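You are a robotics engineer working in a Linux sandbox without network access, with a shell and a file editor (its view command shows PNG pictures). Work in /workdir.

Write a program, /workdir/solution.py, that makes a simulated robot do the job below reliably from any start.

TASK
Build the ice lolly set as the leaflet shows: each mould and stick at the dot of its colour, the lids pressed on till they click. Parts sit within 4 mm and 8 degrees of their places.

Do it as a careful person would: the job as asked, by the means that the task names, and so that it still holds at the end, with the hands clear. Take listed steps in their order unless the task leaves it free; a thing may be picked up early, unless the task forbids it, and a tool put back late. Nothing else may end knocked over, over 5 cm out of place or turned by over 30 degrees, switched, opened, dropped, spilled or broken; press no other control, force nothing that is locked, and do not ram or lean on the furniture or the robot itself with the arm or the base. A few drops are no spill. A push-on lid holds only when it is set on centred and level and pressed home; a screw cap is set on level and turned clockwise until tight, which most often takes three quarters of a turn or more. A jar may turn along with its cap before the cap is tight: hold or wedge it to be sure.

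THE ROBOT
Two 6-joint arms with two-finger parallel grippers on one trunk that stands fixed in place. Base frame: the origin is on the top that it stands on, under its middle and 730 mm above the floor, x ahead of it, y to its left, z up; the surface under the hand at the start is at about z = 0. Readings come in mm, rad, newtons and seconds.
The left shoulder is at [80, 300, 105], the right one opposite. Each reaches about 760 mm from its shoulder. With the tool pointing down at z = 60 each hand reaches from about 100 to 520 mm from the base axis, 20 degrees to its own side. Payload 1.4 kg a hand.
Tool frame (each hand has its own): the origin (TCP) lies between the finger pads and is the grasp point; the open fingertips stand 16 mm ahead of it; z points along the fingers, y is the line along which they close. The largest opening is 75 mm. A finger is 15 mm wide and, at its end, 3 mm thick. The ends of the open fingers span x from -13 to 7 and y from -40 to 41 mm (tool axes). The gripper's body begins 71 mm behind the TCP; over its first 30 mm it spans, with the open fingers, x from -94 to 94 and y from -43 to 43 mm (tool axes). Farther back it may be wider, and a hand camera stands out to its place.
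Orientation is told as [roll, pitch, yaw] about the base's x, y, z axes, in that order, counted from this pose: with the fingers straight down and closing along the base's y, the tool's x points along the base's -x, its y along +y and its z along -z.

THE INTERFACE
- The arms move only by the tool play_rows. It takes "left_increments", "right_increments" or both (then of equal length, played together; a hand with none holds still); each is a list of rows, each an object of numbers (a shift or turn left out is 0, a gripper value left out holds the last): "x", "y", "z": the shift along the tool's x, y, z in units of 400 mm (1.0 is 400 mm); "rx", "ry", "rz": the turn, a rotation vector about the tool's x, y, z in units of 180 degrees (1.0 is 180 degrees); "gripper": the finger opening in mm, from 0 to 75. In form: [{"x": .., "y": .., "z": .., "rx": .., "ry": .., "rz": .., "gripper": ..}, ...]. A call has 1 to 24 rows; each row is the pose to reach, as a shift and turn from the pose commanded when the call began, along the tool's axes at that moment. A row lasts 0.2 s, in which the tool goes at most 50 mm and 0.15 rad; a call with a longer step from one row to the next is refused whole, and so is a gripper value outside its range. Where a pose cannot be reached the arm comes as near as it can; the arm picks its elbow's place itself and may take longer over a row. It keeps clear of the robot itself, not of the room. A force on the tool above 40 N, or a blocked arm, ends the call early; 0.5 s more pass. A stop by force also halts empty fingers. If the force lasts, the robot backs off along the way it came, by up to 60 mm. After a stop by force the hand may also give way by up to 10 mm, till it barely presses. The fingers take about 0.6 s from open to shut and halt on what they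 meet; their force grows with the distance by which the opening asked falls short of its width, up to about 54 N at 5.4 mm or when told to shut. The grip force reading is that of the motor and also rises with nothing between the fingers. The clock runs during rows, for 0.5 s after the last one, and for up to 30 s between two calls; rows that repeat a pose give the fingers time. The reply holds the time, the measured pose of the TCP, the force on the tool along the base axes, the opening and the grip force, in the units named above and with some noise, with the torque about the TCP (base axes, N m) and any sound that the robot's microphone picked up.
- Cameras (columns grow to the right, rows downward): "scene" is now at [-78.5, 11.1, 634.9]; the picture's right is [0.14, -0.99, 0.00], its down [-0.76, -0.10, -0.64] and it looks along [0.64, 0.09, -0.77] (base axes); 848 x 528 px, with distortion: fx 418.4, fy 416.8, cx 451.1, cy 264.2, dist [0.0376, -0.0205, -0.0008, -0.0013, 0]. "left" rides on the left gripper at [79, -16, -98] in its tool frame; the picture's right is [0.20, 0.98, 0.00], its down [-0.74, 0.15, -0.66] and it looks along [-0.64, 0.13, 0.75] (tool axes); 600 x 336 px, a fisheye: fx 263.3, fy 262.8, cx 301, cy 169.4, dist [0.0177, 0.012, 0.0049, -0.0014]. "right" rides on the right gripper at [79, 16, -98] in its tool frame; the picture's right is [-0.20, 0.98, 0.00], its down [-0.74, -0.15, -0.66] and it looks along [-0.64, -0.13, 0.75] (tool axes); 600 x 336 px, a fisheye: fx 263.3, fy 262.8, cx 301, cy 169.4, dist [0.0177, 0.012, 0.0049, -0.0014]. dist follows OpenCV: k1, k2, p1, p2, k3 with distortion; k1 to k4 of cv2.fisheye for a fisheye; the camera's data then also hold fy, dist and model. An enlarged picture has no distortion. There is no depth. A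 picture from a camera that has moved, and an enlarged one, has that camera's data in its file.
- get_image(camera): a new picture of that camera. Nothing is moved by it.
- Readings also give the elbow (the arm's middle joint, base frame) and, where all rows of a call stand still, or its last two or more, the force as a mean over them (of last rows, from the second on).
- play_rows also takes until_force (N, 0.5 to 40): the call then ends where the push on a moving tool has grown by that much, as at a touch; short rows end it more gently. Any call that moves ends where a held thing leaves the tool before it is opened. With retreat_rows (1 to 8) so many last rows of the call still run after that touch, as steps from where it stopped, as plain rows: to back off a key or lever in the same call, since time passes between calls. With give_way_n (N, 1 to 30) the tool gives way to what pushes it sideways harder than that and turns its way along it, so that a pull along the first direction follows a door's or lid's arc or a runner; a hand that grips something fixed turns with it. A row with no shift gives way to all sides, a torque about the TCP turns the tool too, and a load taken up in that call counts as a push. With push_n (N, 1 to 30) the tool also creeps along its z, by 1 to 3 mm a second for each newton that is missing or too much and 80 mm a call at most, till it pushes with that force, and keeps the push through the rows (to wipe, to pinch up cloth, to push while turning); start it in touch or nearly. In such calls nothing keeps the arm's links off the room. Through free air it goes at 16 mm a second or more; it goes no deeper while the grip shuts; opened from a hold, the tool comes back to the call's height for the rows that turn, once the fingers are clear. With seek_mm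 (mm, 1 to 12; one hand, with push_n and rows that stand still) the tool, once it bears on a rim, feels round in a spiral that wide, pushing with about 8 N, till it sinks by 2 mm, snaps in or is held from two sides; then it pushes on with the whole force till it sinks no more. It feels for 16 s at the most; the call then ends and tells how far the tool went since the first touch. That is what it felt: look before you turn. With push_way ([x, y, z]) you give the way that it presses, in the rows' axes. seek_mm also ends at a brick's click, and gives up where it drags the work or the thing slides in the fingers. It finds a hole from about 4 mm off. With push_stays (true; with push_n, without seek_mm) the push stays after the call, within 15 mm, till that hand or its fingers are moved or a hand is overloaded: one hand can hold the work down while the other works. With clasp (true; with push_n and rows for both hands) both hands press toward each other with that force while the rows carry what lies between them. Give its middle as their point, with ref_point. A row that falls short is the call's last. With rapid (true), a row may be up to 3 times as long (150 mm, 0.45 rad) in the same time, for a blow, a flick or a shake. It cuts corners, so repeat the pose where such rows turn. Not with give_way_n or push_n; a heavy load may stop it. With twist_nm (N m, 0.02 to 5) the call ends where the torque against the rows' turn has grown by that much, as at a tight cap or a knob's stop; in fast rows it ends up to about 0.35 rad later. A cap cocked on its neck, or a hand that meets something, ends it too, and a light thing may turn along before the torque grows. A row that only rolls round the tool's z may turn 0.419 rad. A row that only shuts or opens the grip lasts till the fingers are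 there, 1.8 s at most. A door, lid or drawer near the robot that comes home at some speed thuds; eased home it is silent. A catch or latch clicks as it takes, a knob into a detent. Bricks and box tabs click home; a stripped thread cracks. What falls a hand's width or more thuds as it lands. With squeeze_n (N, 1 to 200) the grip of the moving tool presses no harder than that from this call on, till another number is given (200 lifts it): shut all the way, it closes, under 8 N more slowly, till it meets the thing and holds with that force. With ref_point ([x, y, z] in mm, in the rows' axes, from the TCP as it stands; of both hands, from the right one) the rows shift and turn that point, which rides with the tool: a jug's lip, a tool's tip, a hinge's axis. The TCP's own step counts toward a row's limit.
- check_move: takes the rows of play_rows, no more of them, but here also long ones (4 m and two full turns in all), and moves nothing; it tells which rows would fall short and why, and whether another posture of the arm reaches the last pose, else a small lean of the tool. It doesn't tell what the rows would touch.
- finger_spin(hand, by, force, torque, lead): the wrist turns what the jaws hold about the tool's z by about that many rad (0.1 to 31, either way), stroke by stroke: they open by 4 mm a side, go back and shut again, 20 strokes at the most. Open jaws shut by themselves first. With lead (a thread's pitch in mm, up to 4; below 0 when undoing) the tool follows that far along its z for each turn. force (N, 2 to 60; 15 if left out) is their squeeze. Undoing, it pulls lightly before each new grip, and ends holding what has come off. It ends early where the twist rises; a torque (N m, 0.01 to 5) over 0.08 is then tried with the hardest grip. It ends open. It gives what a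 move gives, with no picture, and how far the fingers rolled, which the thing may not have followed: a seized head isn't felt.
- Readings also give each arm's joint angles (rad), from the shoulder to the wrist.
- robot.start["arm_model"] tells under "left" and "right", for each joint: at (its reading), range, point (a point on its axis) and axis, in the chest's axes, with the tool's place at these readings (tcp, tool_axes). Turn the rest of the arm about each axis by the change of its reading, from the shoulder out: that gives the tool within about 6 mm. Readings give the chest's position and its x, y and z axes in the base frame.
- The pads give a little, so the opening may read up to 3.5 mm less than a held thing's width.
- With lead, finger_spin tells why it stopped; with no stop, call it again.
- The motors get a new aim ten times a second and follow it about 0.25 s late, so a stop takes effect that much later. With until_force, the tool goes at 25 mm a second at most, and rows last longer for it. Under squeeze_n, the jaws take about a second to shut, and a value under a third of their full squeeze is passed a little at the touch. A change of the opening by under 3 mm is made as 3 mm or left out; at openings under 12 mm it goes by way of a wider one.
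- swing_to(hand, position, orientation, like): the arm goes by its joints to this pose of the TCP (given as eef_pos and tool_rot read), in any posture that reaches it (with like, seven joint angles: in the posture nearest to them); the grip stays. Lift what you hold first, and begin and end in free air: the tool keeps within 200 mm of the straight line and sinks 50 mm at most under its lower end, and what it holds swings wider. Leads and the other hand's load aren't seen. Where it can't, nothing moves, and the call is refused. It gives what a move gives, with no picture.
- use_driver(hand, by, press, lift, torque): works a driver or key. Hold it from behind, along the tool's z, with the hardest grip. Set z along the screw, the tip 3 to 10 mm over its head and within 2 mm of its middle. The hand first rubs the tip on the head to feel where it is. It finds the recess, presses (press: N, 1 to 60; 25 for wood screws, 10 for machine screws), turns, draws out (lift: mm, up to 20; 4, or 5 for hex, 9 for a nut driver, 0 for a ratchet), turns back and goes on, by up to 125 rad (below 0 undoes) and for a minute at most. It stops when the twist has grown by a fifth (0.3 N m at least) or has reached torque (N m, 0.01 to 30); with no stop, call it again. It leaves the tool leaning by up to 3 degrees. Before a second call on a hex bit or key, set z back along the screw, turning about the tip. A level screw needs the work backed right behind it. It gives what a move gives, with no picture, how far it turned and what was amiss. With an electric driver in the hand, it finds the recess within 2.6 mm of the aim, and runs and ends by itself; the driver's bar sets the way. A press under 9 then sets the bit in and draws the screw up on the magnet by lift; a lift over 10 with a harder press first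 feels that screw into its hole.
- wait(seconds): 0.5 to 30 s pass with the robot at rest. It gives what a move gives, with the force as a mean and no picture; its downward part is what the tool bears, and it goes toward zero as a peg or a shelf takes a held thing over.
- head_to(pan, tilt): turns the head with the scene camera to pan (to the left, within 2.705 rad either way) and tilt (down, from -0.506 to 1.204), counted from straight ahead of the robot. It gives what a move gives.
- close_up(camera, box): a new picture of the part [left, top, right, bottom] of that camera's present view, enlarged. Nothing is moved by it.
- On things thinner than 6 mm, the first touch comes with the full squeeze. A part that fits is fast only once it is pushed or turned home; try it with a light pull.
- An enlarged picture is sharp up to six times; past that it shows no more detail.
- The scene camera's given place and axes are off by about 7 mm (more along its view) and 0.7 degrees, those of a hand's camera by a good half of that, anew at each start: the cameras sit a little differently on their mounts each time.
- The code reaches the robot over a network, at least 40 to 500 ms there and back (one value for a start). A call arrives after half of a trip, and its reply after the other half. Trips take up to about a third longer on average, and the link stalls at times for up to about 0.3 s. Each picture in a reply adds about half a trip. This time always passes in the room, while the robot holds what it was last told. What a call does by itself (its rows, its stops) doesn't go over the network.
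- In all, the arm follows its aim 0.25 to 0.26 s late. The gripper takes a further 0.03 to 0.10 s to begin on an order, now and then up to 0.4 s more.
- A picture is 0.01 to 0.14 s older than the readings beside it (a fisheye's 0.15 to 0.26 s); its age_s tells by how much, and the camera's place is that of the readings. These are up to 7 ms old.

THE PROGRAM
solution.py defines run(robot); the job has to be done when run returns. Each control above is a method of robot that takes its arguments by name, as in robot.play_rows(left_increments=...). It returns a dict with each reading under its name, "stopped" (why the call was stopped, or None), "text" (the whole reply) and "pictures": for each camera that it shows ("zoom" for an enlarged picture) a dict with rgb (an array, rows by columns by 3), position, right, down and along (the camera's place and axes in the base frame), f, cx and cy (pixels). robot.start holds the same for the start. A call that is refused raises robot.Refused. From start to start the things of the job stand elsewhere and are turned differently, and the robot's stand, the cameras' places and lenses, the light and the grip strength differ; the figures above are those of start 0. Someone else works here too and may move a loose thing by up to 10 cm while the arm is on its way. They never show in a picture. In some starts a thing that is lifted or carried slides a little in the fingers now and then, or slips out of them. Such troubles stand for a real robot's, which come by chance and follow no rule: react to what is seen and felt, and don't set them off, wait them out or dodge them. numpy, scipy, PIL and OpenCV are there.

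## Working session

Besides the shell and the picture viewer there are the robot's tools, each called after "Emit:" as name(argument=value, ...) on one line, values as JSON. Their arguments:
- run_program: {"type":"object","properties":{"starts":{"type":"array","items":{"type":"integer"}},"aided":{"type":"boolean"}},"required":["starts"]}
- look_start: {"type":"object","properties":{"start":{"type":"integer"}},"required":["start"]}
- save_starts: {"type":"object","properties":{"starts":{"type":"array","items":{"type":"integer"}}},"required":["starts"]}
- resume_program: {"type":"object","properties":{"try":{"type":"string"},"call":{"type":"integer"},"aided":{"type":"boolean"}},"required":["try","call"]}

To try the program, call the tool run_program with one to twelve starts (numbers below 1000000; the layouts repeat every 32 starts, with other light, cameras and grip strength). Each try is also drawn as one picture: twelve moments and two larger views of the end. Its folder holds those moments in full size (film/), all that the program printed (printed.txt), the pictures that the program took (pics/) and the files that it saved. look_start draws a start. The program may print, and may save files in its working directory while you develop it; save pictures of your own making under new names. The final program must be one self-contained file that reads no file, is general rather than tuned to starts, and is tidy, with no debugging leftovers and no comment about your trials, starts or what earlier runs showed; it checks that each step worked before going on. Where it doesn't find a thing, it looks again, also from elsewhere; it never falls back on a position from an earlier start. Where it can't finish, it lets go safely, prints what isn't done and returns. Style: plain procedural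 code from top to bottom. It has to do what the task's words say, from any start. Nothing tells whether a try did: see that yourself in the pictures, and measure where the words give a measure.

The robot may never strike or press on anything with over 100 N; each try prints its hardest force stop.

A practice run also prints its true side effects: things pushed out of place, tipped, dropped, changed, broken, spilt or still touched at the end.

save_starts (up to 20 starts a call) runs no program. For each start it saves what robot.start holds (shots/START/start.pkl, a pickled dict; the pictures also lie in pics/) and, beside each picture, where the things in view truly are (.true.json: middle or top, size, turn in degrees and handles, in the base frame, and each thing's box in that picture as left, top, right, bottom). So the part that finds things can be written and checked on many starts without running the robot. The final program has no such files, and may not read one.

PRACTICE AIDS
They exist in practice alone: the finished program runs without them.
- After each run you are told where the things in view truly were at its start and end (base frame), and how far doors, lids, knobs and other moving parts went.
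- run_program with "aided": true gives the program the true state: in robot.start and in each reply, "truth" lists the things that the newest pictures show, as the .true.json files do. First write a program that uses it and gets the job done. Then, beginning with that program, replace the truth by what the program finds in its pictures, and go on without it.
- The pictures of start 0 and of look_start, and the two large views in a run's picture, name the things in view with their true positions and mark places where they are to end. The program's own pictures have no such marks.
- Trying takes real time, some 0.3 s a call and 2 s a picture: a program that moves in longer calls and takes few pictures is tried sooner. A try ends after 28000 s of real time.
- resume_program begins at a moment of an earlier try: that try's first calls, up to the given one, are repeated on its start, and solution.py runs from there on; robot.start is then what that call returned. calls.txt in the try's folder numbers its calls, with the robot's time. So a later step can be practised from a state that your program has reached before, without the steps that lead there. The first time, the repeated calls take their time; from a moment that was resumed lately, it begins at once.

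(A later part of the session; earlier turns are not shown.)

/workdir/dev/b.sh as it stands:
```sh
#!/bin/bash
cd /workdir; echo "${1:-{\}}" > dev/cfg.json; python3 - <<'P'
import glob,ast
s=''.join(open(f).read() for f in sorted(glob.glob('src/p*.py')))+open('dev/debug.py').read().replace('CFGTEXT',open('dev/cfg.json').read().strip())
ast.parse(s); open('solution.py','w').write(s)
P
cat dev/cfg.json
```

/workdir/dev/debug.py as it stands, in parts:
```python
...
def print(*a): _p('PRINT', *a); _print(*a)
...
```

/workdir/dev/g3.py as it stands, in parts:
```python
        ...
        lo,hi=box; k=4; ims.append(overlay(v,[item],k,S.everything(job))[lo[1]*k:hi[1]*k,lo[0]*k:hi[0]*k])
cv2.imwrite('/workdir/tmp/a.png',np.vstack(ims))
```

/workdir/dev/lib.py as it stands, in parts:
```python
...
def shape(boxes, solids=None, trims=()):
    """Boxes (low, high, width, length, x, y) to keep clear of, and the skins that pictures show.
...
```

Emit:
run_program(starts=[162,163,164,165,166,167,168,170,171,172,173,174], aided=false)

```text
start 162: the program ran to its end; ended at 1209 s after 868 calls; force stops 0; side effects: none; picture: runs/061_start162/film.png
truly, at the start (base frame, mm): lolly stand base middle [386.0, -3.0, 13.0], turned -89.0 degrees; end frame middle [410.0, -310.0, 43.0], turned 0.0 degrees; end frame middle [475.0, -311.0, 43.0], turned 0.0 degrees; mould deck middle [380.0, -214.0, 24.0], turned 0.0 degrees; lolly mould middle [390.0, 368.0, 47.0], turned 0.0 degrees; lolly stick middle [443.0, 294.0, 58.0], turned 0.0 degrees; lolly mould middle [535.0, 438.0, 38.0], turned 162.0 degrees; lolly stick middle [337.0, 294.0, 58.0], turned 0.0 degrees; lolly mould middle [366.0, 466.0, 38.0], turned -159.0 degrees; lolly stick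 middle [499.0, 294.0, 58.0], turned 0.0 degrees; lolly mould middle [441.0, 437.0, 38.0], turned -73.0 degrees; lolly stick middle [391.0, 294.0, 58.0], turned 0.0 degrees; lolly mould middle [228.0, 401.0, 38.0], turned 149.0 degrees; lolly stick middle [283.0, 294.0, 58.0], turned 0.0 degrees; lolly filler middle [192.0, -365.0, 32.0], turned -11.0 degrees; drip lid middle [336.0, 216.0, 17.0], turned 0.0 degrees
truly, at the end (base frame, mm): lolly stand base middle [386.0, -3.0, 13.0], turned -89.0 degrees; end frame middle [385.0, 129.0, 46.0], turned 91.0 degrees; end frame middle [388.0, -135.0, 46.0], turned 91.0 degrees; mould deck middle [387.0, -3.0, 65.0], turned -89.0 degrees; lolly mould middle [386.0, 96.0, 50.0], turned -89.0 degrees; lolly stick middle [386.0, 96.0, 85.0], turned -88.0 degrees; lolly mould middle [386.0, 56.0, 50.0], turned 91.0 degrees; lolly stick middle [387.0, 56.0, 85.0], turned -89.0 degrees; lolly mould middle [387.0, 16.0, 50.0], turned 91.0 degrees; lolly stick middle [387.0, 16.0, 85.0], turned -89.0 degrees; lolly mould middle [387.0, -24.0, 50.0], turned -89.0 degrees; lolly stick middle [388.0, -24.0, 85.0], turned -89.0 degrees; lolly mould middle [388.0, -63.0, 50.0], turned 91.0 degrees; lolly stick middle [388.0, -63.0, 85.0], turned -86.0 degrees; lolly filler middle [389.0, -105.0, 66.0], turned -102.0 degrees; drip lid middle [388.0, -63.0, 89.0], turned -89.0 degrees
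Trying again: the orange mould lies badly in the fingers
Trying again: the purple stick is not in its place
The set is built.

start 163: the program ran to its end; ended at 1005 s after 763 calls; force stops 0; side effects: none; picture: runs/061_start163/film.png
truly, at the start (base frame, mm): lolly stand base middle [373.0, -4.0, 13.0], turned -93.0 degrees; end frame middle [371.0, -357.0, 43.0], turned -18.0 degrees; end frame middle [433.0, -377.0, 43.0], turned -18.0 degrees; mould deck middle [372.0, -256.0, 24.0], turned -18.0 degrees; lolly mould middle [390.0, 368.0, 47.0], turned 0.0 degrees; lolly stick middle [443.0, 294.0, 58.0], turned 0.0 degrees; lolly mould middle [593.0, 366.0, 38.0], turned -46.0 degrees; lolly stick middle [337.0, 294.0, 58.0], turned 0.0 degrees; lolly mould middle [355.0, 467.0, 38.0], turned -18.0 degrees; lolly stick middle [499.0, 294.0, 58.0], turned 0.0 degrees; lolly mould middle [444.0, 368.0, 47.0], turned 0.0 degrees; lolly stick middle [391.0, 294.0, 58.0], turned 0.0 degrees; lolly mould middle [289.0, 431.0, 38.0], turned -36.0 degrees; lolly stick middle [283.0, 294.0, 58.0], turned 0.0 degrees; lolly filler middle [653.0, -282.0, 32.0], turned -179.0 degrees; drip lid middle [336.0, 216.0, 17.0], turned 0.0 degrees
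truly, at the end (base frame, mm): lolly stand base middle [373.0, -4.0, 13.0], turned -93.0 degrees; end frame middle [366.0, -136.0, 46.0], turned -93.0 degrees; end frame middle [379.0, 128.0, 46.0], turned 87.0 degrees; mould deck middle [373.0, -5.0, 65.0], turned -93.0 degrees; lolly mould middle [378.0, 95.0, 50.0], turned -93.0 degrees; lolly stick middle [378.0, 95.0, 85.0], turned -92.0 degrees; lolly mould middle [376.0, 55.0, 50.0], turned -93.0 degrees; lolly stick middle [376.0, 55.0, 85.0], turned -92.0 degrees; lolly mould middle [374.0, 15.0, 50.0], turned -93.0 degrees; lolly stick middle [374.0, 15.0, 85.0], turned -93.0 degrees; lolly mould middle [373.0, -25.0, 50.0], turned -93.0 degrees; lolly stick middle [373.0, -25.0, 85.0], turned -92.0 degrees; lolly mould middle [370.0, -65.0, 50.0], turned -93.0 degrees; lolly stick middle [371.0, -65.0, 85.0], turned -92.0 degrees; lolly filler middle [368.0, -106.0, 66.0], turned -113.0 degrees; drip lid middle [370.0, -65.0, 89.0], turned -93.0 degrees
The set is built.

start 164: the program ran to its end; ended at 920 s after 789 calls; force stops 0; side effects: none; picture: runs/061_start164/film.png
truly, at the start (base frame, mm): lolly stand base middle [382.0, -1.0, 13.0], turned -92.0 degrees; end frame middle [379.0, -353.0, 43.0], turned -17.0 degrees; end frame middle [441.0, -372.0, 43.0], turned -17.0 degrees; mould deck middle [379.0, -252.0, 24.0], turned -17.0 degrees; lolly mould middle [390.0, 368.0, 47.0], turned 0.0 degrees; lolly stick middle [443.0, 294.0, 58.0], turned 0.0 degrees; lolly mould middle [505.0, 421.0, 38.0], turned -13.0 degrees; lolly stick middle [337.0, 294.0, 58.0], turned 0.0 degrees; lolly mould middle [336.0, 368.0, 47.0], turned 0.0 degrees; lolly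 stick middle [499.0, 294.0, 58.0], turned 0.0 degrees; lolly mould middle [444.0, 368.0, 47.0], turned 0.0 degrees; lolly stick middle [391.0, 294.0, 58.0], turned 0.0 degrees; lolly mould middle [241.0, 352.0, 38.0], turned -10.0 degrees; lolly stick middle [283.0, 294.0, 58.0], turned 0.0 degrees; lolly filler middle [474.0, -90.0, 32.0], turned 110.0 degrees; drip lid middle [336.0, 216.0, 17.0], turned 0.0 degrees
truly, at the end (base frame, mm): lolly stand base middle [382.0, -1.0, 13.0], turned -92.0 degrees; end frame middle [387.0, 131.0, 46.0], turned 88.0 degrees; end frame middle [376.0, -133.0, 46.0], turned 88.0 degrees; mould deck middle [381.0, -1.0, 65.0], turned -92.0 degrees; lolly mould middle [385.0, 98.0, 50.0], turned -92.0 degrees; lolly stick middle [385.0, 99.0, 85.0], turned -92.0 degrees; lolly mould middle [383.0, 58.0, 50.0], turned -92.0 degrees; lolly stick middle [383.0, 58.0, 85.0], turned -92.0 degrees; lolly mould middle [382.0, 18.0, 50.0], turned -92.0 degrees; lolly stick middle [382.0, 18.0, 85.0], turned -92.0 degrees; lolly mould middle [380.0, -21.0, 50.0], turned -92.0 degrees; lolly stick middle [380.0, -22.0, 85.0], turned -92.0 degrees; lolly mould middle [378.0, -61.0, 50.0], turned -92.0 degrees; lolly stick middle [378.0, -61.0, 85.0], turned -92.0 degrees; lolly filler middle [377.0, -103.0, 66.0], turned 100.0 degrees; drip lid middle [378.0, -61.0, 89.0], turned -93.0 degrees
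Trying again: the white lid has moved
The set is built.

start 165: the program ran to its end; ended at 870 s after 808 calls; force stops 0; side effects: none; picture: runs/061_start165/film.png
truly, at the start (base frame, mm): lolly stand base middle [379.0, -19.0, 13.0], turned -97.0 degrees; end frame middle [387.0, -332.0, 43.0], turned -3.0 degrees; end frame middle [452.0, -336.0, 43.0], turned -3.0 degrees; mould deck middle [363.0, -235.0, 24.0], turned -3.0 degrees; lolly mould middle [388.0, 436.0, 38.0], turned -54.0 degrees; lolly stick middle [443.0, 294.0, 58.0], turned 0.0 degrees; lolly mould middle [519.0, 438.0, 19.0], turned 11.0 degrees; lolly stick middle [337.0, 294.0, 58.0], turned 0.0 degrees; lolly mould middle [336.0, 368.0, 47.0], turned 0.0 degrees; lolly stick middle [499.0, 294.0, 58.0], turned 0.0 degrees; lolly mould middle [444.0, 368.0, 47.0], turned 0.0 degrees; lolly stick middle [391.0, 294.0, 58.0], turned 0.0 degrees; lolly mould middle [220.0, 347.0, 38.0], turned -8.0 degrees; lolly stick middle [283.0, 294.0, 58.0], turned 0.0 degrees; lolly filler middle [483.0, -59.0, 32.0], turned 13.0 degrees; drip lid middle [336.0, 216.0, 17.0], turned 0.0 degrees
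truly, at the end (base frame, mm): lolly stand base middle [379.0, -19.0, 13.0], turned -97.0 degrees; end frame middle [395.0, 112.0, 46.0], turned 83.0 degrees; end frame middle [362.0, -150.0, 46.0], turned 83.0 degrees; mould deck middle [378.0, -18.0, 65.0], turned -97.0 degrees; lolly mould middle [390.0, 81.0, 50.0], turned -97.0 degrees; lolly stick middle [390.0, 81.0, 85.0], turned -97.0 degrees; lolly mould middle [386.0, 41.0, 50.0], turned -97.0 degrees; lolly stick middle [385.0, 41.0, 85.0], turned -97.0 degrees; lolly mould middle [380.0, 2.0, 50.0], turned -97.0 degrees; lolly stick middle [380.0, 2.0, 85.0], turned -97.0 degrees; lolly mould middle [375.0, -38.0, 50.0], turned -97.0 degrees; lolly stick middle [375.0, -38.0, 85.0], turned -96.0 degrees; lolly mould middle [371.0, -78.0, 50.0], turned -97.0 degrees; lolly stick middle [371.0, -78.0, 85.0], turned -96.0 degrees; lolly filler middle [364.0, -119.0, 66.0], turned 15.0 degrees; drip lid middle [375.0, -38.0, 89.0], turned -97.0 degrees
The set is built.

start 166: the program ran to its end; ended at 834 s after 762 calls; force stops 0; side effects: none; picture: runs/061_start166/film.png
truly, at the start (base frame, mm): lolly stand base middle [329.0, 48.0, 13.0], turned -90.0 degrees; end frame middle [370.0, -266.0, 43.0], turned 0.0 degrees; end frame middle [435.0, -266.0, 43.0], turned 0.0 degrees; mould deck middle [340.0, -170.0, 24.0], turned 0.0 degrees; lolly mould middle [340.0, 418.0, 47.0], turned 0.0 degrees; lolly stick middle [393.0, 344.0, 58.0], turned 0.0 degrees; lolly mould middle [490.0, 471.0, 38.0], turned 23.0 degrees; lolly stick middle [287.0, 344.0, 58.0], turned 0.0 degrees; lolly mould middle [305.0, 486.0, 11.0], turned 172.0 degrees; lolly stick middle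 [449.0, 344.0, 58.0], turned 0.0 degrees; lolly mould middle [372.0, 476.0, 38.0], turned 113.0 degrees; lolly stick middle [341.0, 344.0, 58.0], turned 0.0 degrees; lolly mould middle [157.0, 443.0, 19.0], turned 90.0 degrees; lolly stick middle [233.0, 344.0, 58.0], turned 0.0 degrees; lolly filler middle [393.0, -368.0, 32.0], turned -95.0 degrees; drip lid middle [286.0, 266.0, 17.0], turned 0.0 degrees
truly, at the end (base frame, mm): lolly stand base middle [329.0, 48.0, 13.0], turned -90.0 degrees; end frame middle [328.0, 180.0, 46.0], turned 90.0 degrees; end frame middle [330.0, -84.0, 46.0], turned 90.0 degrees; mould deck middle [328.0, 47.0, 65.0], turned -90.0 degrees; lolly mould middle [328.0, 147.0, 50.0], turned -90.0 degrees; lolly stick middle [328.0, 147.0, 85.0], turned -89.0 degrees; lolly mould middle [328.0, 107.0, 50.0], turned -90.0 degrees; lolly stick middle [328.0, 107.0, 85.0], turned -90.0 degrees; lolly mould middle [328.0, 67.0, 50.0], turned 90.0 degrees; lolly stick middle [328.0, 67.0, 85.0], turned -89.0 degrees; lolly mould middle [329.0, 27.0, 50.0], turned 90.0 degrees; lolly stick middle [329.0, 27.0, 85.0], turned -89.0 degrees; lolly mould middle [328.0, -13.0, 50.0], turned -90.0 degrees; lolly stick middle [329.0, -13.0, 85.0], turned -89.0 degrees; lolly filler middle [328.0, -55.0, 66.0], turned -9.0 degrees; drip lid middle [329.0, 27.0, 89.0], turned -90.0 degrees
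The set is built.

start 167: the program ran to its end; ended at 943 s after 790 calls; force stops 0; side effects: none; picture: runs/061_start167/film.png
truly, at the start (base frame, mm): lolly stand base middle [412.0, 4.0, 13.0], turned -89.0 degrees; end frame middle [401.0, -314.0, 43.0], turned 6.0 degrees; end frame middle [465.0, -307.0, 43.0], turned 6.0 degrees; mould deck middle [361.0, -221.0, 24.0], turned 6.0 degrees; lolly mould middle [392.0, 466.0, 38.0], turned -142.0 degrees; lolly stick middle [430.0, 291.0, 58.0], turned 2.0 degrees; lolly mould middle [567.0, 373.0, 38.0], turned -14.0 degrees; lolly stick middle [324.0, 288.0, 58.0], turned 2.0 degrees; lolly mould middle [312.0, 412.0, 38.0], turned 175.0 degrees; lolly stick middle [486.0, 293.0, 58.0], turned 2.0 degrees; lolly mould middle [429.0, 365.0, 47.0], turned 2.0 degrees; lolly stick middle [378.0, 290.0, 58.0], turned 2.0 degrees; lolly mould middle [238.0, 410.0, 38.0], turned 147.0 degrees; lolly stick middle [270.0, 287.0, 58.0], turned 2.0 degrees; lolly filler middle [346.0, -342.0, 41.0], turned -21.0 degrees; drip lid middle [325.0, 210.0, 17.0], turned 2.0 degrees
truly, at the end (base frame, mm): lolly stand base middle [412.0, 4.0, 13.0], turned -89.0 degrees; end frame middle [409.0, 136.0, 46.0], turned 91.0 degrees; end frame middle [415.0, -128.0, 46.0], turned 91.0 degrees; mould deck middle [412.0, 4.0, 65.0], turned -89.0 degrees; lolly mould middle [410.0, 103.0, 50.0], turned 91.0 degrees; lolly stick middle [411.0, 103.0, 85.0], turned -88.0 degrees; lolly mould middle [411.0, 63.0, 50.0], turned -89.0 degrees; lolly stick middle [412.0, 63.0, 85.0], turned -88.0 degrees; lolly mould middle [412.0, 23.0, 50.0], turned 91.0 degrees; lolly stick middle [412.0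, 23.0, 85.0], turned -88.0 degrees; lolly mould middle [413.0, -17.0, 50.0], turned -89.0 degrees; lolly stick middle [414.0, -17.0, 85.0], turned -87.0 degrees; lolly mould middle [414.0, -57.0, 50.0], turned 91.0 degrees; lolly stick middle [414.0, -57.0, 85.0], turned -88.0 degrees; lolly filler middle [415.0, -99.0, 66.0], turned 68.0 degrees; drip lid middle [414.0, -57.0, 89.0], turned -88.0 degrees
The set is built.

start 168: the program ran to its end; ended at 953 s after 836 calls; force stops 0; side effects: none; picture: runs/061_start168/film.png
truly, at the start (base frame, mm): lolly stand base middle [330.0, 50.0, 13.0], turned -90.0 degrees; end frame middle [359.0, -290.0, 43.0], turned -5.0 degrees; end frame middle [424.0, -296.0, 43.0], turned -5.0 degrees; mould deck middle [337.0, -192.0, 24.0], turned -5.0 degrees; lolly mould middle [342.0, 437.0, 47.0], turned 0.0 degrees; lolly stick middle [395.0, 364.0, 58.0], turned 0.0 degrees; lolly stick middle [289.0, 363.0, 58.0], turned 0.0 degrees; lolly mould middle [286.0, 509.0, 11.0], turned 84.0 degrees; lolly stick middle [451.0, 364.0, 58.0], turned 0.0 degrees; lolly mould middle [430.0, 508.0, 11.0], turned -87.0 degrees; lolly stick middle [343.0, 363.0, 58.0], turned 0.0 degrees; lolly mould middle [188.0, 473.0, 38.0], turned -23.0 degrees; lolly stick middle [235.0, 363.0, 58.0], turned 0.0 degrees; lolly filler middle [276.0, -359.0, 13.0], turned -161.0 degrees; drip lid middle [253.0, 274.0, 17.0], turned -4.0 degrees; drip lid middle [378.0, 293.0, 17.0], turned -163.0 degrees
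truly, at the end (base frame, mm): lolly stand base middle [330.0, 50.0, 13.0], turned -90.0 degrees; end frame middle [330.0, 182.0, 46.0], turned 90.0 degrees; end frame middle [330.0, -82.0, 46.0], turned 90.0 degrees; mould deck middle [331.0, 50.0, 65.0], turned -90.0 degrees; lolly mould middle [331.0, 149.0, 50.0], turned -90.0 degrees; lolly stick middle [331.0, 149.0, 85.0], turned -89.0 degrees; lolly mould middle [331.0, 109.0, 50.0], turned 90.0 degrees; lolly stick middle [331.0, 110.0, 85.0], turned -90.0 degrees; lolly mould middle [331.0, 69.0, 50.0], turned 90.0 degrees; lolly stick middle [331.0, 69.0, 85.0], turned -89.0 degrees; lolly mould middle [331.0, 29.0, 50.0], turned 90.0 degrees; lolly stick middle [331.0, 29.0, 85.0], turned -89.0 degrees; lolly mould middle [331.0, -11.0, 50.0], turned -90.0 degrees; lolly stick middle [331.0, -10.0, 85.0], turned -89.0 degrees; lolly filler middle [332.0, -52.0, 66.0], turned 14.0 degrees; drip lid middle [331.0, -11.0, 89.0], turned -90.0 degrees
Trying again: something is in the way of the yellow mould
The set is built.

start 170: the program ran to its end; ended at 989 s after 825 calls; force stops 0; side effects: none; picture: runs/061_start170/film.png
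truly, at the start (base frame, mm): lolly stand base middle [378.0, -4.0, 13.0], turned -83.0 degrees; end frame middle [411.0, -310.0, 43.0], turned 1.0 degrees; end frame middle [476.0, -310.0, 43.0], turned 1.0 degrees; mould deck middle [380.0, -215.0, 24.0], turned 1.0 degrees; lolly mould middle [378.0, 460.0, 38.0], turned 137.0 degrees; lolly stick middle [443.0, 294.0, 58.0], turned 0.0 degrees; lolly mould middle [529.0, 453.0, 11.0], turned 70.0 degrees; lolly stick middle [337.0, 294.0, 58.0], turned 0.0 degrees; lolly mould middle [336.0, 368.0, 47.0], turned 0.0 degrees; lolly stick middle [499.0, 294.0, 58.0], turned 0.0 degrees; lolly mould middle [460.0, 457.0, 38.0], turned -44.0 degrees; lolly stick middle [391.0, 294.0, 58.0], turned 0.0 degrees; lolly mould middle [202.0, 411.0, 38.0], turned -154.0 degrees; lolly stick middle [283.0, 294.0, 58.0], turned 0.0 degrees; lolly filler middle [431.0, -418.0, 32.0], turned -8.0 degrees; drip lid middle [336.0, 216.0, 17.0], turned 0.0 degrees
truly, at the end (base frame, mm): lolly stand base middle [378.0, -4.0, 13.0], turned -83.0 degrees; end frame middle [394.0, -135.0, 46.0], turned 97.0 degrees; end frame middle [363.0, 127.0, 46.0], turned 97.0 degrees; mould deck middle [379.0, -4.0, 65.0], turned -83.0 degrees; lolly mould middle [367.0, 96.0, 50.0], turned 97.0 degrees; lolly stick middle [368.0, 95.0, 85.0], turned -83.0 degrees; lolly mould middle [372.0, 55.0, 50.0], turned -83.0 degrees; lolly stick middle [373.0, 55.0, 85.0], turned -83.0 degrees; lolly mould middle [377.0, 16.0, 50.0], turned -83.0 degrees; lolly stick middle [376.0, 16.0, 85.0], turned -82.0 degrees; lolly mould middle [382.0, -25.0, 50.0], turned -83.0 degrees; lolly stick middle [382.0, -25.0, 85.0], turned -84.0 degrees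; lolly mould middle [387.0, -64.0, 50.0], turned 97.0 degrees; lolly stick middle [386.0, -65.0, 85.0], turned -84.0 degrees; lolly filler middle [391.0, -106.0, 66.0], turned 165.0 degrees; drip lid middle [382.0, -25.0, 89.0], turned -84.0 degrees
Trying again: the left arm is not where it was sent
Trying again: the white lid is not where it was
The set is built.

start 171: the program ran to its end; ended at 1207 s after 794 calls; force stops 0; side effects: none; picture: runs/061_start171/film.png
truly, at the start (base frame, mm): lolly stand base middle [380.0, 0.0, 13.0], turned -90.0 degrees; end frame middle [415.0, -346.0, 43.0], turned 1.0 degrees; end frame middle [480.0, -344.0, 43.0], turned 1.0 degrees; mould deck middle [382.0, -251.0, 24.0], turned 1.0 degrees; lolly mould middle [390.0, 368.0, 47.0], turned 0.0 degrees; lolly stick middle [443.0, 294.0, 58.0], turned 0.0 degrees; lolly mould middle [498.0, 368.0, 47.0], turned 0.0 degrees; lolly stick middle [337.0, 294.0, 58.0], turned 0.0 degrees; lolly mould middle [336.0, 368.0, 47.0], turned 0.0 degrees; lolly stick middle [499.0, 294.0, 58.0], turned 0.0 degrees; lolly mould middle [436.0, 441.0, 38.0], turned -33.0 degrees; lolly stick middle [391.0, 294.0, 58.0], turned 0.0 degrees; lolly mould middle [255.0, 442.0, 38.0], turned -33.0 degrees; lolly stick middle [283.0, 294.0, 58.0], turned 0.0 degrees; lolly filler middle [504.0, -96.0, 32.0], turned 126.0 degrees; drip lid middle [336.0, 216.0, 17.0], turned 0.0 degrees
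truly, at the end (base frame, mm): lolly stand base middle [380.0, 0.0, 13.0], turned -90.0 degrees; end frame middle [380.0, 132.0, 46.0], turned 90.0 degrees; end frame middle [380.0, -132.0, 46.0], turned 90.0 degrees; mould deck middle [381.0, -1.0, 65.0], turned -90.0 degrees; lolly mould middle [381.0, 99.0, 50.0], turned -90.0 degrees; lolly stick middle [381.0, 100.0, 85.0], turned -90.0 degrees; lolly mould middle [381.0, 59.0, 50.0], turned -90.0 degrees; lolly stick middle [381.0, 59.0, 85.0], turned -90.0 degrees; lolly mould middle [381.0, 20.0, 50.0], turned -90.0 degrees; lolly stick middle [381.0, 20.0, 85.0], turned -90.0 degrees; lolly mould middle [381.0, -21.0, 50.0], turned -90.0 degrees; lolly stick middle [382.0, -21.0, 85.0], turned -90.0 degrees; lolly mould middle [381.0, -61.0, 50.0], turned -90.0 degrees; lolly stick middle [381.0, -61.0, 85.0], turned -91.0 degrees; lolly filler middle [381.0, -103.0, 66.0], turned 136.0 degrees; drip lid middle [381.0, -21.0, 89.0], turned -90.0 degrees
The set is built.

start 172: the program ran to its end; ended at 1011 s after 824 calls; force stops 0; side effects: none; picture: runs/061_start172/film.png
truly, at the start (base frame, mm): lolly stand base middle [372.0, 12.0, 13.0], turned -89.0 degrees; end frame middle [411.0, -334.0, 43.0], turned -4.0 degrees; end frame middle [476.0, -338.0, 43.0], turned -4.0 degrees; mould deck middle [387.0, -236.0, 24.0], turned -4.0 degrees; lolly mould middle [390.0, 368.0, 47.0], turned 0.0 degrees; lolly stick middle [443.0, 294.0, 58.0], turned 0.0 degrees; lolly mould middle [539.0, 345.0, 38.0], turned -160.0 degrees; lolly stick middle [337.0, 294.0, 58.0], turned 0.0 degrees; lolly mould middle [336.0, 368.0, 47.0], turned 0.0 degrees; lolly stick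 middle [499.0, 294.0, 58.0], turned 0.0 degrees; lolly mould middle [444.0, 368.0, 47.0], turned 0.0 degrees; lolly stick middle [391.0, 294.0, 58.0], turned 0.0 degrees; lolly mould middle [223.0, 352.0, 38.0], turned -120.0 degrees; lolly stick middle [283.0, 294.0, 58.0], turned 0.0 degrees; lolly filler middle [335.0, -367.0, 41.0], turned 38.0 degrees; drip lid middle [336.0, 216.0, 17.0], turned 0.0 degrees
truly, at the end (base frame, mm): lolly stand base middle [372.0, 12.0, 13.0], turned -89.0 degrees; end frame middle [369.0, 144.0, 46.0], turned 91.0 degrees; end frame middle [373.0, -120.0, 46.0], turned 91.0 degrees; mould deck middle [371.0, 12.0, 65.0], turned -89.0 degrees; lolly mould middle [369.0, 112.0, 50.0], turned -89.0 degrees; lolly stick middle [370.0, 112.0, 85.0], turned -89.0 degrees; lolly mould middle [371.0, 72.0, 50.0], turned 91.0 degrees; lolly stick middle [371.0, 72.0, 85.0], turned -89.0 degrees; lolly mould middle [371.0, 32.0, 50.0], turned -89.0 degrees; lolly stick middle [371.0, 31.0, 85.0], turned -90.0 degrees; lolly mould middle [372.0, -8.0, 50.0], turned -89.0 degrees; lolly stick middle [371.0, -8.0, 85.0], turned -89.0 degrees; lolly mould middle [372.0, -48.0, 50.0], turned -89.0 degrees; lolly stick middle [372.0, -47.0, 85.0], turned -89.0 degrees; lolly filler middle [372.0, -90.0, 66.0], turned -152.0 degrees; drip lid middle [372.0, -8.0, 89.0], turned -89.0 degrees
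Trying again: the purple stick is not in its place
The set is built.

start 173: the program ran to its end; ended at 897 s after 873 calls; force stops 0; side effects: none; picture: runs/061_start173/film.png
truly, at the start (base frame, mm): lolly stand base middle [413.0, 6.0, 13.0], turned -77.0 degrees; end frame middle [416.0, -339.0, 43.0], turned 2.0 degrees; end frame middle [481.0, -336.0, 43.0], turned 2.0 degrees; mould deck middle [382.0, -244.0, 24.0], turned 2.0 degrees; lolly mould middle [390.0, 368.0, 47.0], turned 0.0 degrees; lolly stick middle [443.0, 294.0, 58.0], turned 0.0 degrees; lolly mould middle [566.0, 314.0, 38.0], turned 103.0 degrees; lolly stick middle [337.0, 294.0, 58.0], turned 0.0 degrees; lolly mould middle [341.0, 418.0, 38.0], turned -179.0 degrees; lolly stick middle [499.0, 294.0, 58.0], turned 0.0 degrees; lolly mould middle [476.0, 450.0, 38.0], turned -137.0 degrees; lolly stick middle [391.0, 294.0, 58.0], turned 0.0 degrees; lolly mould middle [282.0, 368.0, 47.0], turned 0.0 degrees; lolly stick middle [283.0, 294.0, 58.0], turned 0.0 degrees; lolly filler middle [601.0, -276.0, 32.0], turned -118.0 degrees; drip lid middle [336.0, 216.0, 17.0], turned 0.0 degrees
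truly, at the end (base frame, mm): lolly stand base middle [413.0, 6.0, 13.0], turned -77.0 degrees; end frame middle [384.0, 135.0, 46.0], turned 103.0 degrees; end frame middle [443.0, -123.0, 46.0], turned 103.0 degrees; mould deck middle [414.0, 6.0, 65.0], turned -77.0 degrees; lolly mould middle [392.0, 103.0, 50.0], turned -77.0 degrees; lolly stick middle [393.0, 103.0, 85.0], turned -77.0 degrees; lolly mould middle [401.0, 64.0, 50.0], turned 103.0 degrees; lolly stick middle [401.0, 64.0, 85.0], turned -77.0 degrees; lolly mould middle [410.0, 26.0, 50.0], turned 103.0 degrees; lolly stick middle [410.0, 26.0, 85.0], turned -77.0 degrees; lolly mould middle [419.0, -14.0, 50.0], turned 103.0 degrees; lolly stick middle [419.0, -14.0, 85.0], turned -78.0 degrees; lolly mould middle [427.0, -53.0, 50.0], turned -77.0 degrees; lolly stick middle [427.0, -53.0, 85.0], turned -77.0 degrees; lolly filler middle [437.0, -93.0, 66.0], turned -38.0 degrees; drip lid middle [419.0, -14.0, 89.0], turned -77.0 degrees
Trying again: the left arm was stopped: stopped in row 7 (left hand): the held thing left the tool; the commanded pose is now the measured one
The set is built.

start 174: the program ran to its end; ended at 1161 s after 887 calls; force stops 0; side effects: none; picture: runs/061_start174/film.png
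truly, at the start (base frame, mm): lolly stand base middle [393.0, -5.0, 13.0], turned -85.0 degrees; end frame middle [379.0, -340.0, 43.0], turned -8.0 degrees; end frame middle [443.0, -349.0, 43.0], turned -8.0 degrees; mould deck middle [362.0, -241.0, 24.0], turned -8.0 degrees; lolly mould middle [390.0, 368.0, 47.0], turned 0.0 degrees; lolly stick middle [443.0, 294.0, 58.0], turned 0.0 degrees; lolly mould middle [533.0, 439.0, 11.0], turned 66.0 degrees; lolly stick middle [337.0, 294.0, 58.0], turned 0.0 degrees; lolly mould middle [336.0, 368.0, 47.0], turned 0.0 degrees; lolly stick middle [499.0, 294.0, 58.0], turned 0.0 degrees; lolly mould middle [444.0, 368.0, 47.0], turned 0.0 degrees; lolly stick middle [391.0, 294.0, 58.0], turned 0.0 degrees; lolly mould middle [259.0, 447.0, 38.0], turned -153.0 degrees; lolly stick middle [283.0, 294.0, 58.0], turned 0.0 degrees; lolly filler middle [546.0, -305.0, 32.0], turned -53.0 degrees; drip lid middle [335.0, 249.0, 17.0], turned 81.0 degrees
truly, at the end (base frame, mm): lolly stand base middle [393.0, -5.0, 13.0], turned -85.0 degrees; end frame middle [382.0, 127.0, 46.0], turned 95.0 degrees; end frame middle [404.0, -136.0, 46.0], turned 95.0 degrees; mould deck middle [392.0, -4.0, 65.0], turned -85.0 degrees; lolly mould middle [384.0, 96.0, 50.0], turned -85.0 degrees; lolly stick middle [383.0, 96.0, 85.0], turned -84.0 degrees; lolly mould middle [387.0, 56.0, 50.0], turned -85.0 degrees; lolly stick middle [387.0, 57.0, 85.0], turned -85.0 degrees; lolly mould middle [391.0, 16.0, 50.0], turned -85.0 degrees; lolly stick middle [390.0, 16.0, 85.0], turned -84.0 degrees; lolly mould middle [394.0, -24.0, 50.0], turned -85.0 degrees; lolly stick middle [394.0, -24.0, 85.0], turned -85.0 degrees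; lolly mould middle [397.0, -64.0, 50.0], turned 95.0 degrees; lolly stick middle [397.0, -65.0, 85.0], turned -86.0 degrees; lolly filler middle [401.0, -106.0, 66.0], turned 19.0 degrees; drip lid middle [391.0, 16.0, 89.0], turned 95.0 degrees
Trying again: the white lid is not where it was
The set is built.
```

```bash
cd /workdir; cp solution.py tmp/solution_061.py; ls runs/061_start162 runs/061_start162/film; python3 -c "
import cv2
print(cv2.imread('runs/061_start162/film.png').shape)"
```

```text
runs/061_start162:
calls.txt
film
film.png
pics
printed.txt
solution.py

runs/061_start162/film:
00_0s.png
01_95s.png
02_178s.png
03_312s.png
04_436s.png
05_533s.png
06_727s.png
07_844s.png
08_955s.png
09_1050s.png
10_1118s.png
11_1209s.png
(1000, 1280, 3)
```

View /workdir/runs/061_start173/film.png

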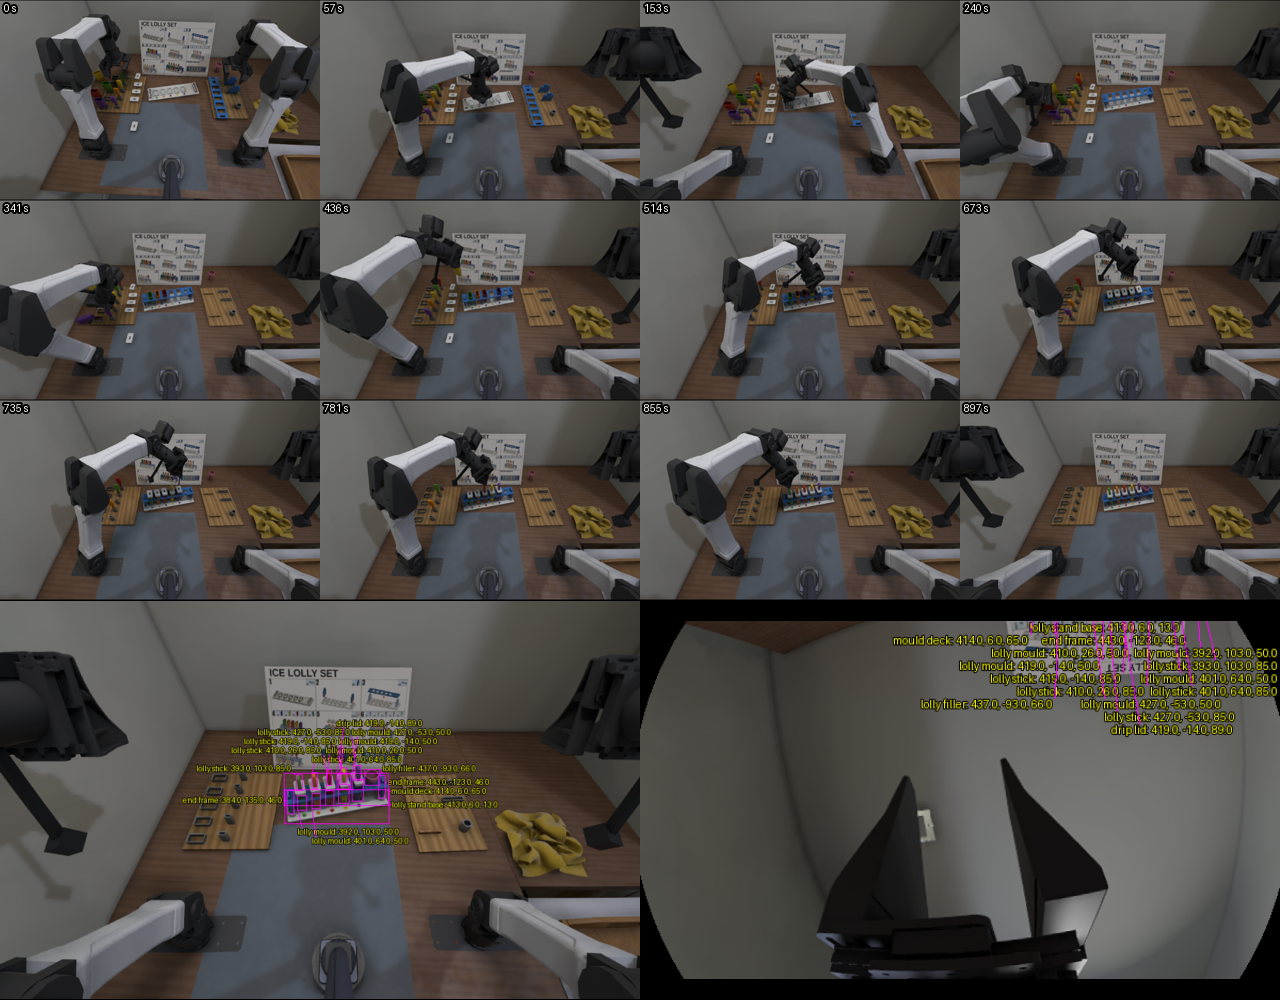

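```bash
cd /workdir; ls runs/061_start162/pics | tail -8; tail -12 runs/061_start162/calls.txt | cut -c1-220; cat > dev/ends.py <<'E'
import sys,glob,cv2,numpy as np,json,os
ims=[]
for d in sorted(sum([glob.glob(f'/workdir/runs/{r}_start*') for r in sys.argv[1:]],[])):
    f=sorted(glob.glob(d+'/film/*.png'))[-1]
    im=cv2.imread(f); H,W=im.shape[:2]
    hsv=cv2.cvtColor(im,cv2.COLOR_BGR2HSV)
    m=((hsv[...,0]>100)&(hsv[...,0]<115)&(hsv[...,1]>150)&(hsv[...,2]>60)).astype(np.uint8)
    m=cv2.dilate(m,np.ones((9,15)))
    n,l,st,c=cv2.connectedComponentsWithStats(m); k=1+st[1:,4].argmax()
    x,y=c[k]; w=W*0.11; h=w*0.7
    cr=im[int(max(y-h,0)):int(y+h),int(max(x-w,0)):int(x+w)]
    cr=cv2.resize(cr,(480,336),interpolation=cv2.INTER_CUBIC)
    cr=np.uint8(255*np.clip(cr/np.percentile(cr,99.5),0,1)**.85)
    cv2.putText(cr,os.path.basename(d),(4,16),0,.55,(0,255,255),1); ims.append(cr)
while len(ims)%3: ims.append(0*ims[0])
cv2.imwrite('/workdir/tmp/ends.png',np.vstack([np.hstack(ims[i:i+3]) for i in range(0,len(ims),3)]))
print(H,W)
E
python3 dev/ends.py 061
```

```text
901_zoom.json
901_zoom.png
902_zoom.json
902_zoom.png
903_scene.json
903_scene.png
904_zoom.json
904_zoom.png
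857 1192.8 s play_rows
858 1194.0 s play_rows
859 1195.3 s play_rows
860 1196.4 s play_rows
861 1197.9 s play_rows
862 1199.8 s play_rows
863 1200.2 s close_up
864 1200.8 s close_up
865 1201.4 s get_image
866 1202.0 s close_up
867 1204.0 s wait
868 1208.8 s play_rows
400 640
```

View /workdir/tmp/ends.png

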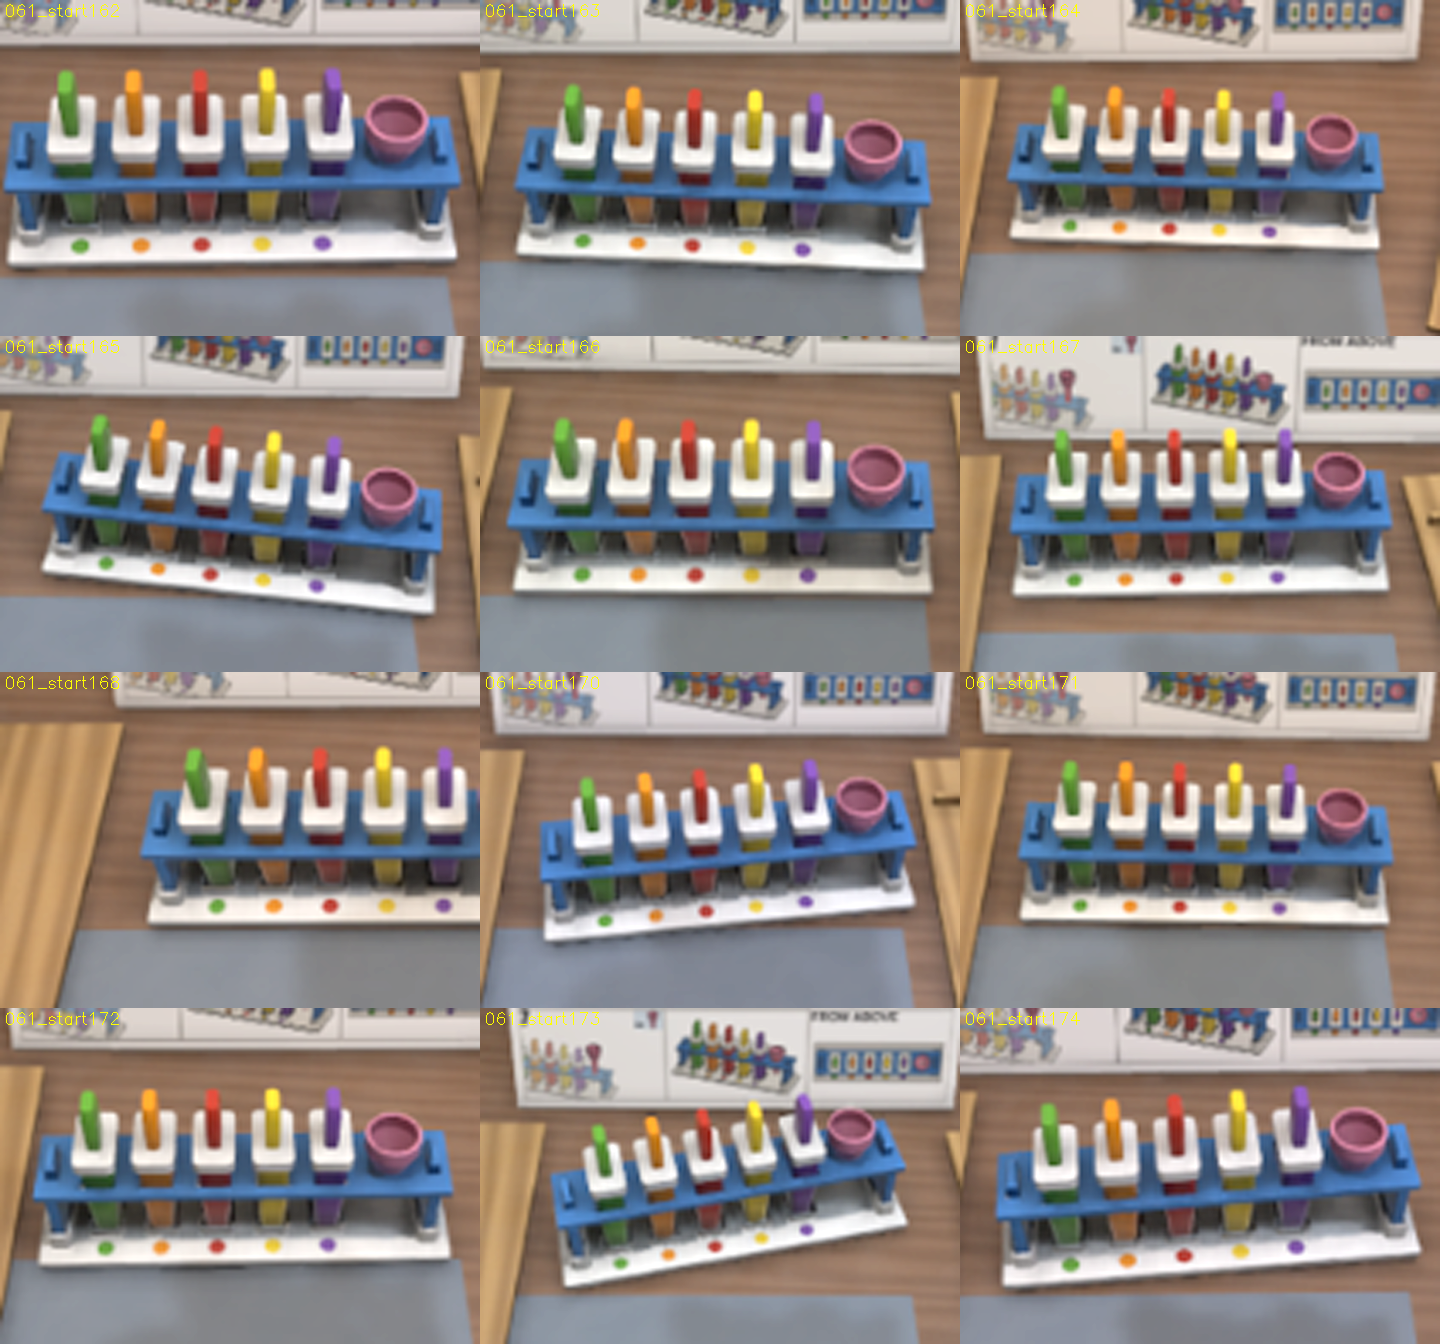

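```bash
cd /workdir; for s in 162 164 168 170 172 173 174; do echo == $s; cat runs/061_start$s/printed.txt; grep -n " wait" runs/061_start$s/calls.txt | tail -6 | tr '\n' ';'; echo; done; grep -n "swing" runs/061_start*/calls.txt; grep -n "def call_pics" -A14 dev/emu.py
```

```text
== 162
Trying again: the orange mould lies badly in the fingers
Trying again: the purple stick is not in its place
The set is built.
75:75 140.4 s wait;78:78 145.6 s wait;81:81 151.4 s wait;329:329 484.6 s wait;669:669 949.8 s wait;867:867 1204.0 s wait;
== 164
Trying again: the white lid has moved
The set is built.
72:72 115.9 s wait;75:75 123.3 s wait;78:78 127.6 s wait;81:81 131.5 s wait;506:506 602.5 s wait;788:788 916.2 s wait;
== 168
Trying again: something is in the way of the yellow mould
The set is built.
72:72 114.7 s wait;75:75 119.5 s wait;78:78 123.7 s wait;81:81 128.5 s wait;351:351 434.2 s wait;835:835 949.4 s wait;
== 170
Trying again: the left arm is not where it was sent
Trying again: the white lid is not where it was
The set is built.
69:69 109.5 s wait;73:73 118.1 s wait;76:76 125.9 s wait;340:340 429.4 s wait;516:516 651.5 s wait;824:824 985.5 s wait;
== 172
Trying again: the purple stick is not in its place
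The set is built.
69:69 114.6 s wait;73:73 124.0 s wait;76:76 128.9 s wait;79:79 133.5 s wait;643:643 796.1 s wait;823:823 1007.5 s wait;
== 173
Trying again: the left arm was stopped: stopped in row 7 (left hand): the held thing left the tool; the commanded pose is now the measured one
The set is built.
71:71 105.0 s wait;74:74 109.3 s wait;77:77 115.4 s wait;80:80 119.8 s wait;320:320 341.5 s wait;872:872 893.4 s wait;
== 174
Trying again: the white lid is not where it was
The set is built.
70:70 116.1 s wait;73:73 121.2 s wait;76:76 128.1 s wait;79:79 133.2 s wait;539:539 725.2 s wait;886:886 1157.0 s wait;
runs/061_start170/calls.txt:342:342 431.9 s swing_to
runs/061_start170/calls.txt:366:366 474.2 s swing_to
runs/061_start173/calls.txt:321:321 342.3 s swing_to
runs/061_start173/calls.txt:345:345 374.9 s swing_to
66:def call_pics(run):
67-    d=glob.glob(f'/workdir/runs/{run}*')[0]
68-    calls=[int(l.split()[0]) for l in open(d+'/calls.txt') if l.split()[-1] in('get_image','close_up')]
69-    fs=sorted([f for f in glob.glob(d+'/pics/*.png') if not os.path.basename(f).startswith('000')],key=lambda f:int(os.path.basename(f).split('_')[0]))
70-    assert len(fs)==len(calls),(len(fs),len(calls))
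71-    return dict(zip(calls,fs))
```

```bash
cd /workdir; cat > dev/around.py <<'E'
import sys,glob,os,cv2,numpy as np
def call_pics(run):
    d=glob.glob(f'/workdir/runs/{run}*')[0]
    calls=[int(l.split()[0]) for l in open(d+'/calls.txt') if l.split()[-1] in('get_image','close_up')]
    fs=sorted([f for f in glob.glob(d+'/pics/*.png') if not os.path.basename(f).startswith('000')],key=lambda f:int(os.path.basename(f).split('_')[0]))
    return dict(zip(calls,fs))
run,a,b=sys.argv[1],int(sys.argv[2]),int(sys.argv[3])
ims=[]
for c,f in call_pics(run).items():
    if a<=c<=b:
        im=cv2.imread(f); s=min(400/im.shape[1],280/im.shape[0]); im=cv2.resize(im,None,fx=s,fy=s,interpolation=cv2.INTER_AREA)
        im=np.uint8(255*np.clip(im/np.percentile(im,99.5),0,1)**.8)
        o=np.zeros((280,400,3),np.uint8); o[:im.shape[0],:im.shape[1]]=im
        cv2.putText(o,str(c),(4,18),0,.6,(0,255,255),2); ims.append(o)
while len(ims)%4: ims.append(0*ims[0])
cv2.imwrite('/workdir/tmp/a.png',np.vstack([np.hstack(ims[i:i+4]) for i in range(0,len(ims),4)]))
E
python3 dev/around.py 061_start170 322 352; sed -n 322,350p runs/061_start170/calls.txt | tr '\n' ';'
```

```text
322 404.0 s play_rows;323 404.9 s play_rows;324 405.9 s play_rows;325 408.1 s play_rows;326 409.5 s play_rows;327 410.9 s play_rows;328 412.6 s play_rows;329 412.8 s close_up;330 413.0 s close_up;331 413.4 s get_image;332 413.8 s close_up;333 421.8 s play_rows;334 423.5 s play_rows;335 424.6 s play_rows;336 425.7 s play_rows;337 425.8 s close_up;338 426.1 s close_up;339 427.7 s play_rows;340 429.4 s wait;341 430.9 s play_rows;342 431.9 s swing_to;343 436.8 s play_rows;344 437.0 s get_image;345 437.2 s get_image;346 437.6 s close_up;347 438.1 s get_image;348 438.4 s close_up;349 439.2 s close_up;350 447.4 s play_rows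;
```

View /workdir/tmp/a.png

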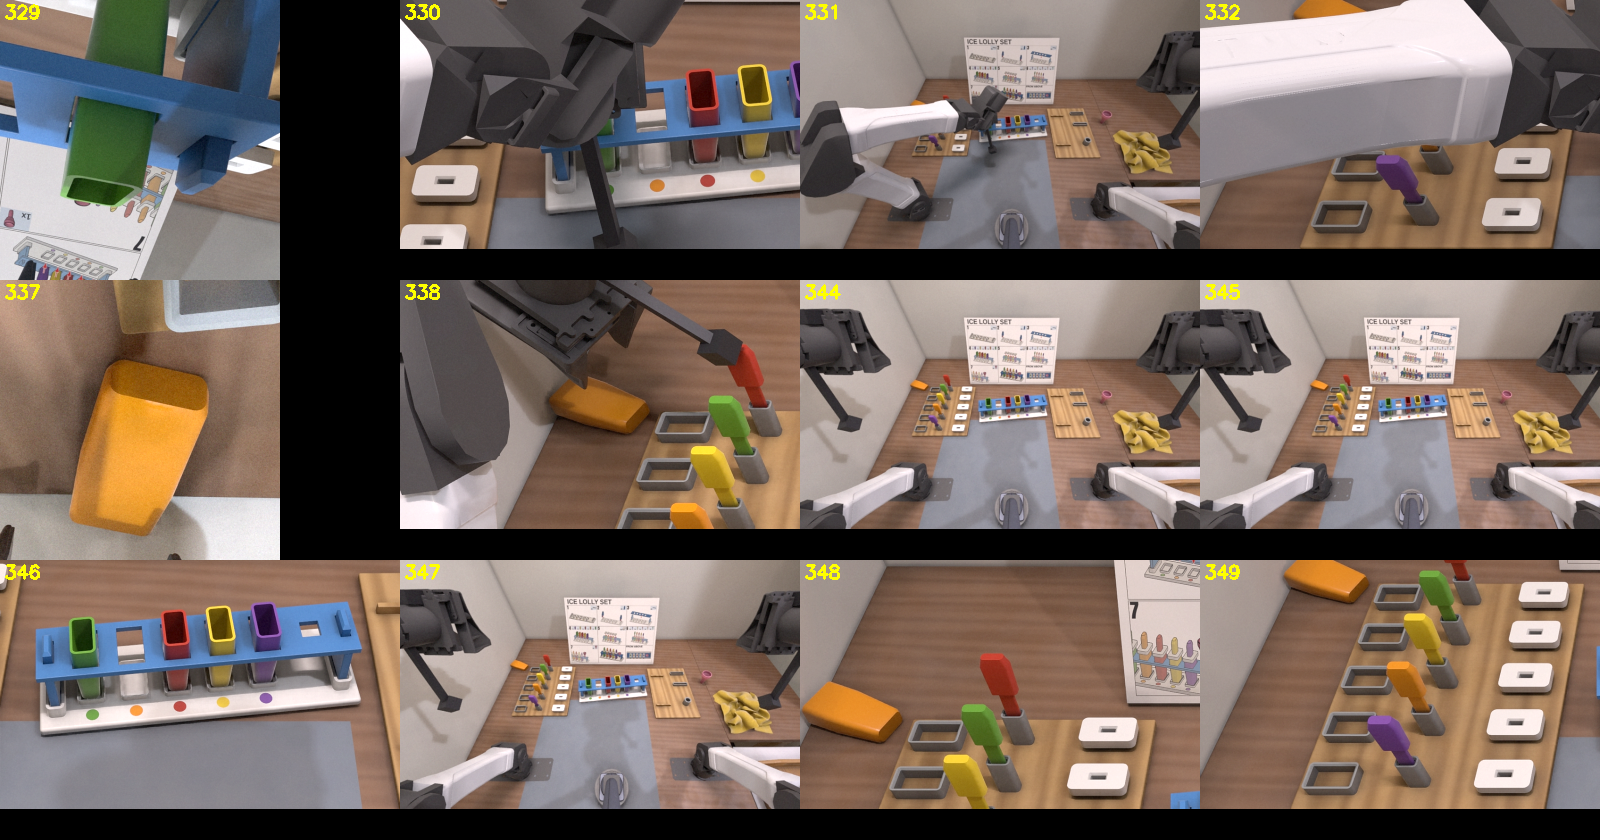

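```bash
cd /workdir; dev/b.sh '{"keep":1,"until":"lid","reach":1,"text":1}'
```

```text
{"keep":1,"until":"lid","reach":1,"text":1}
```

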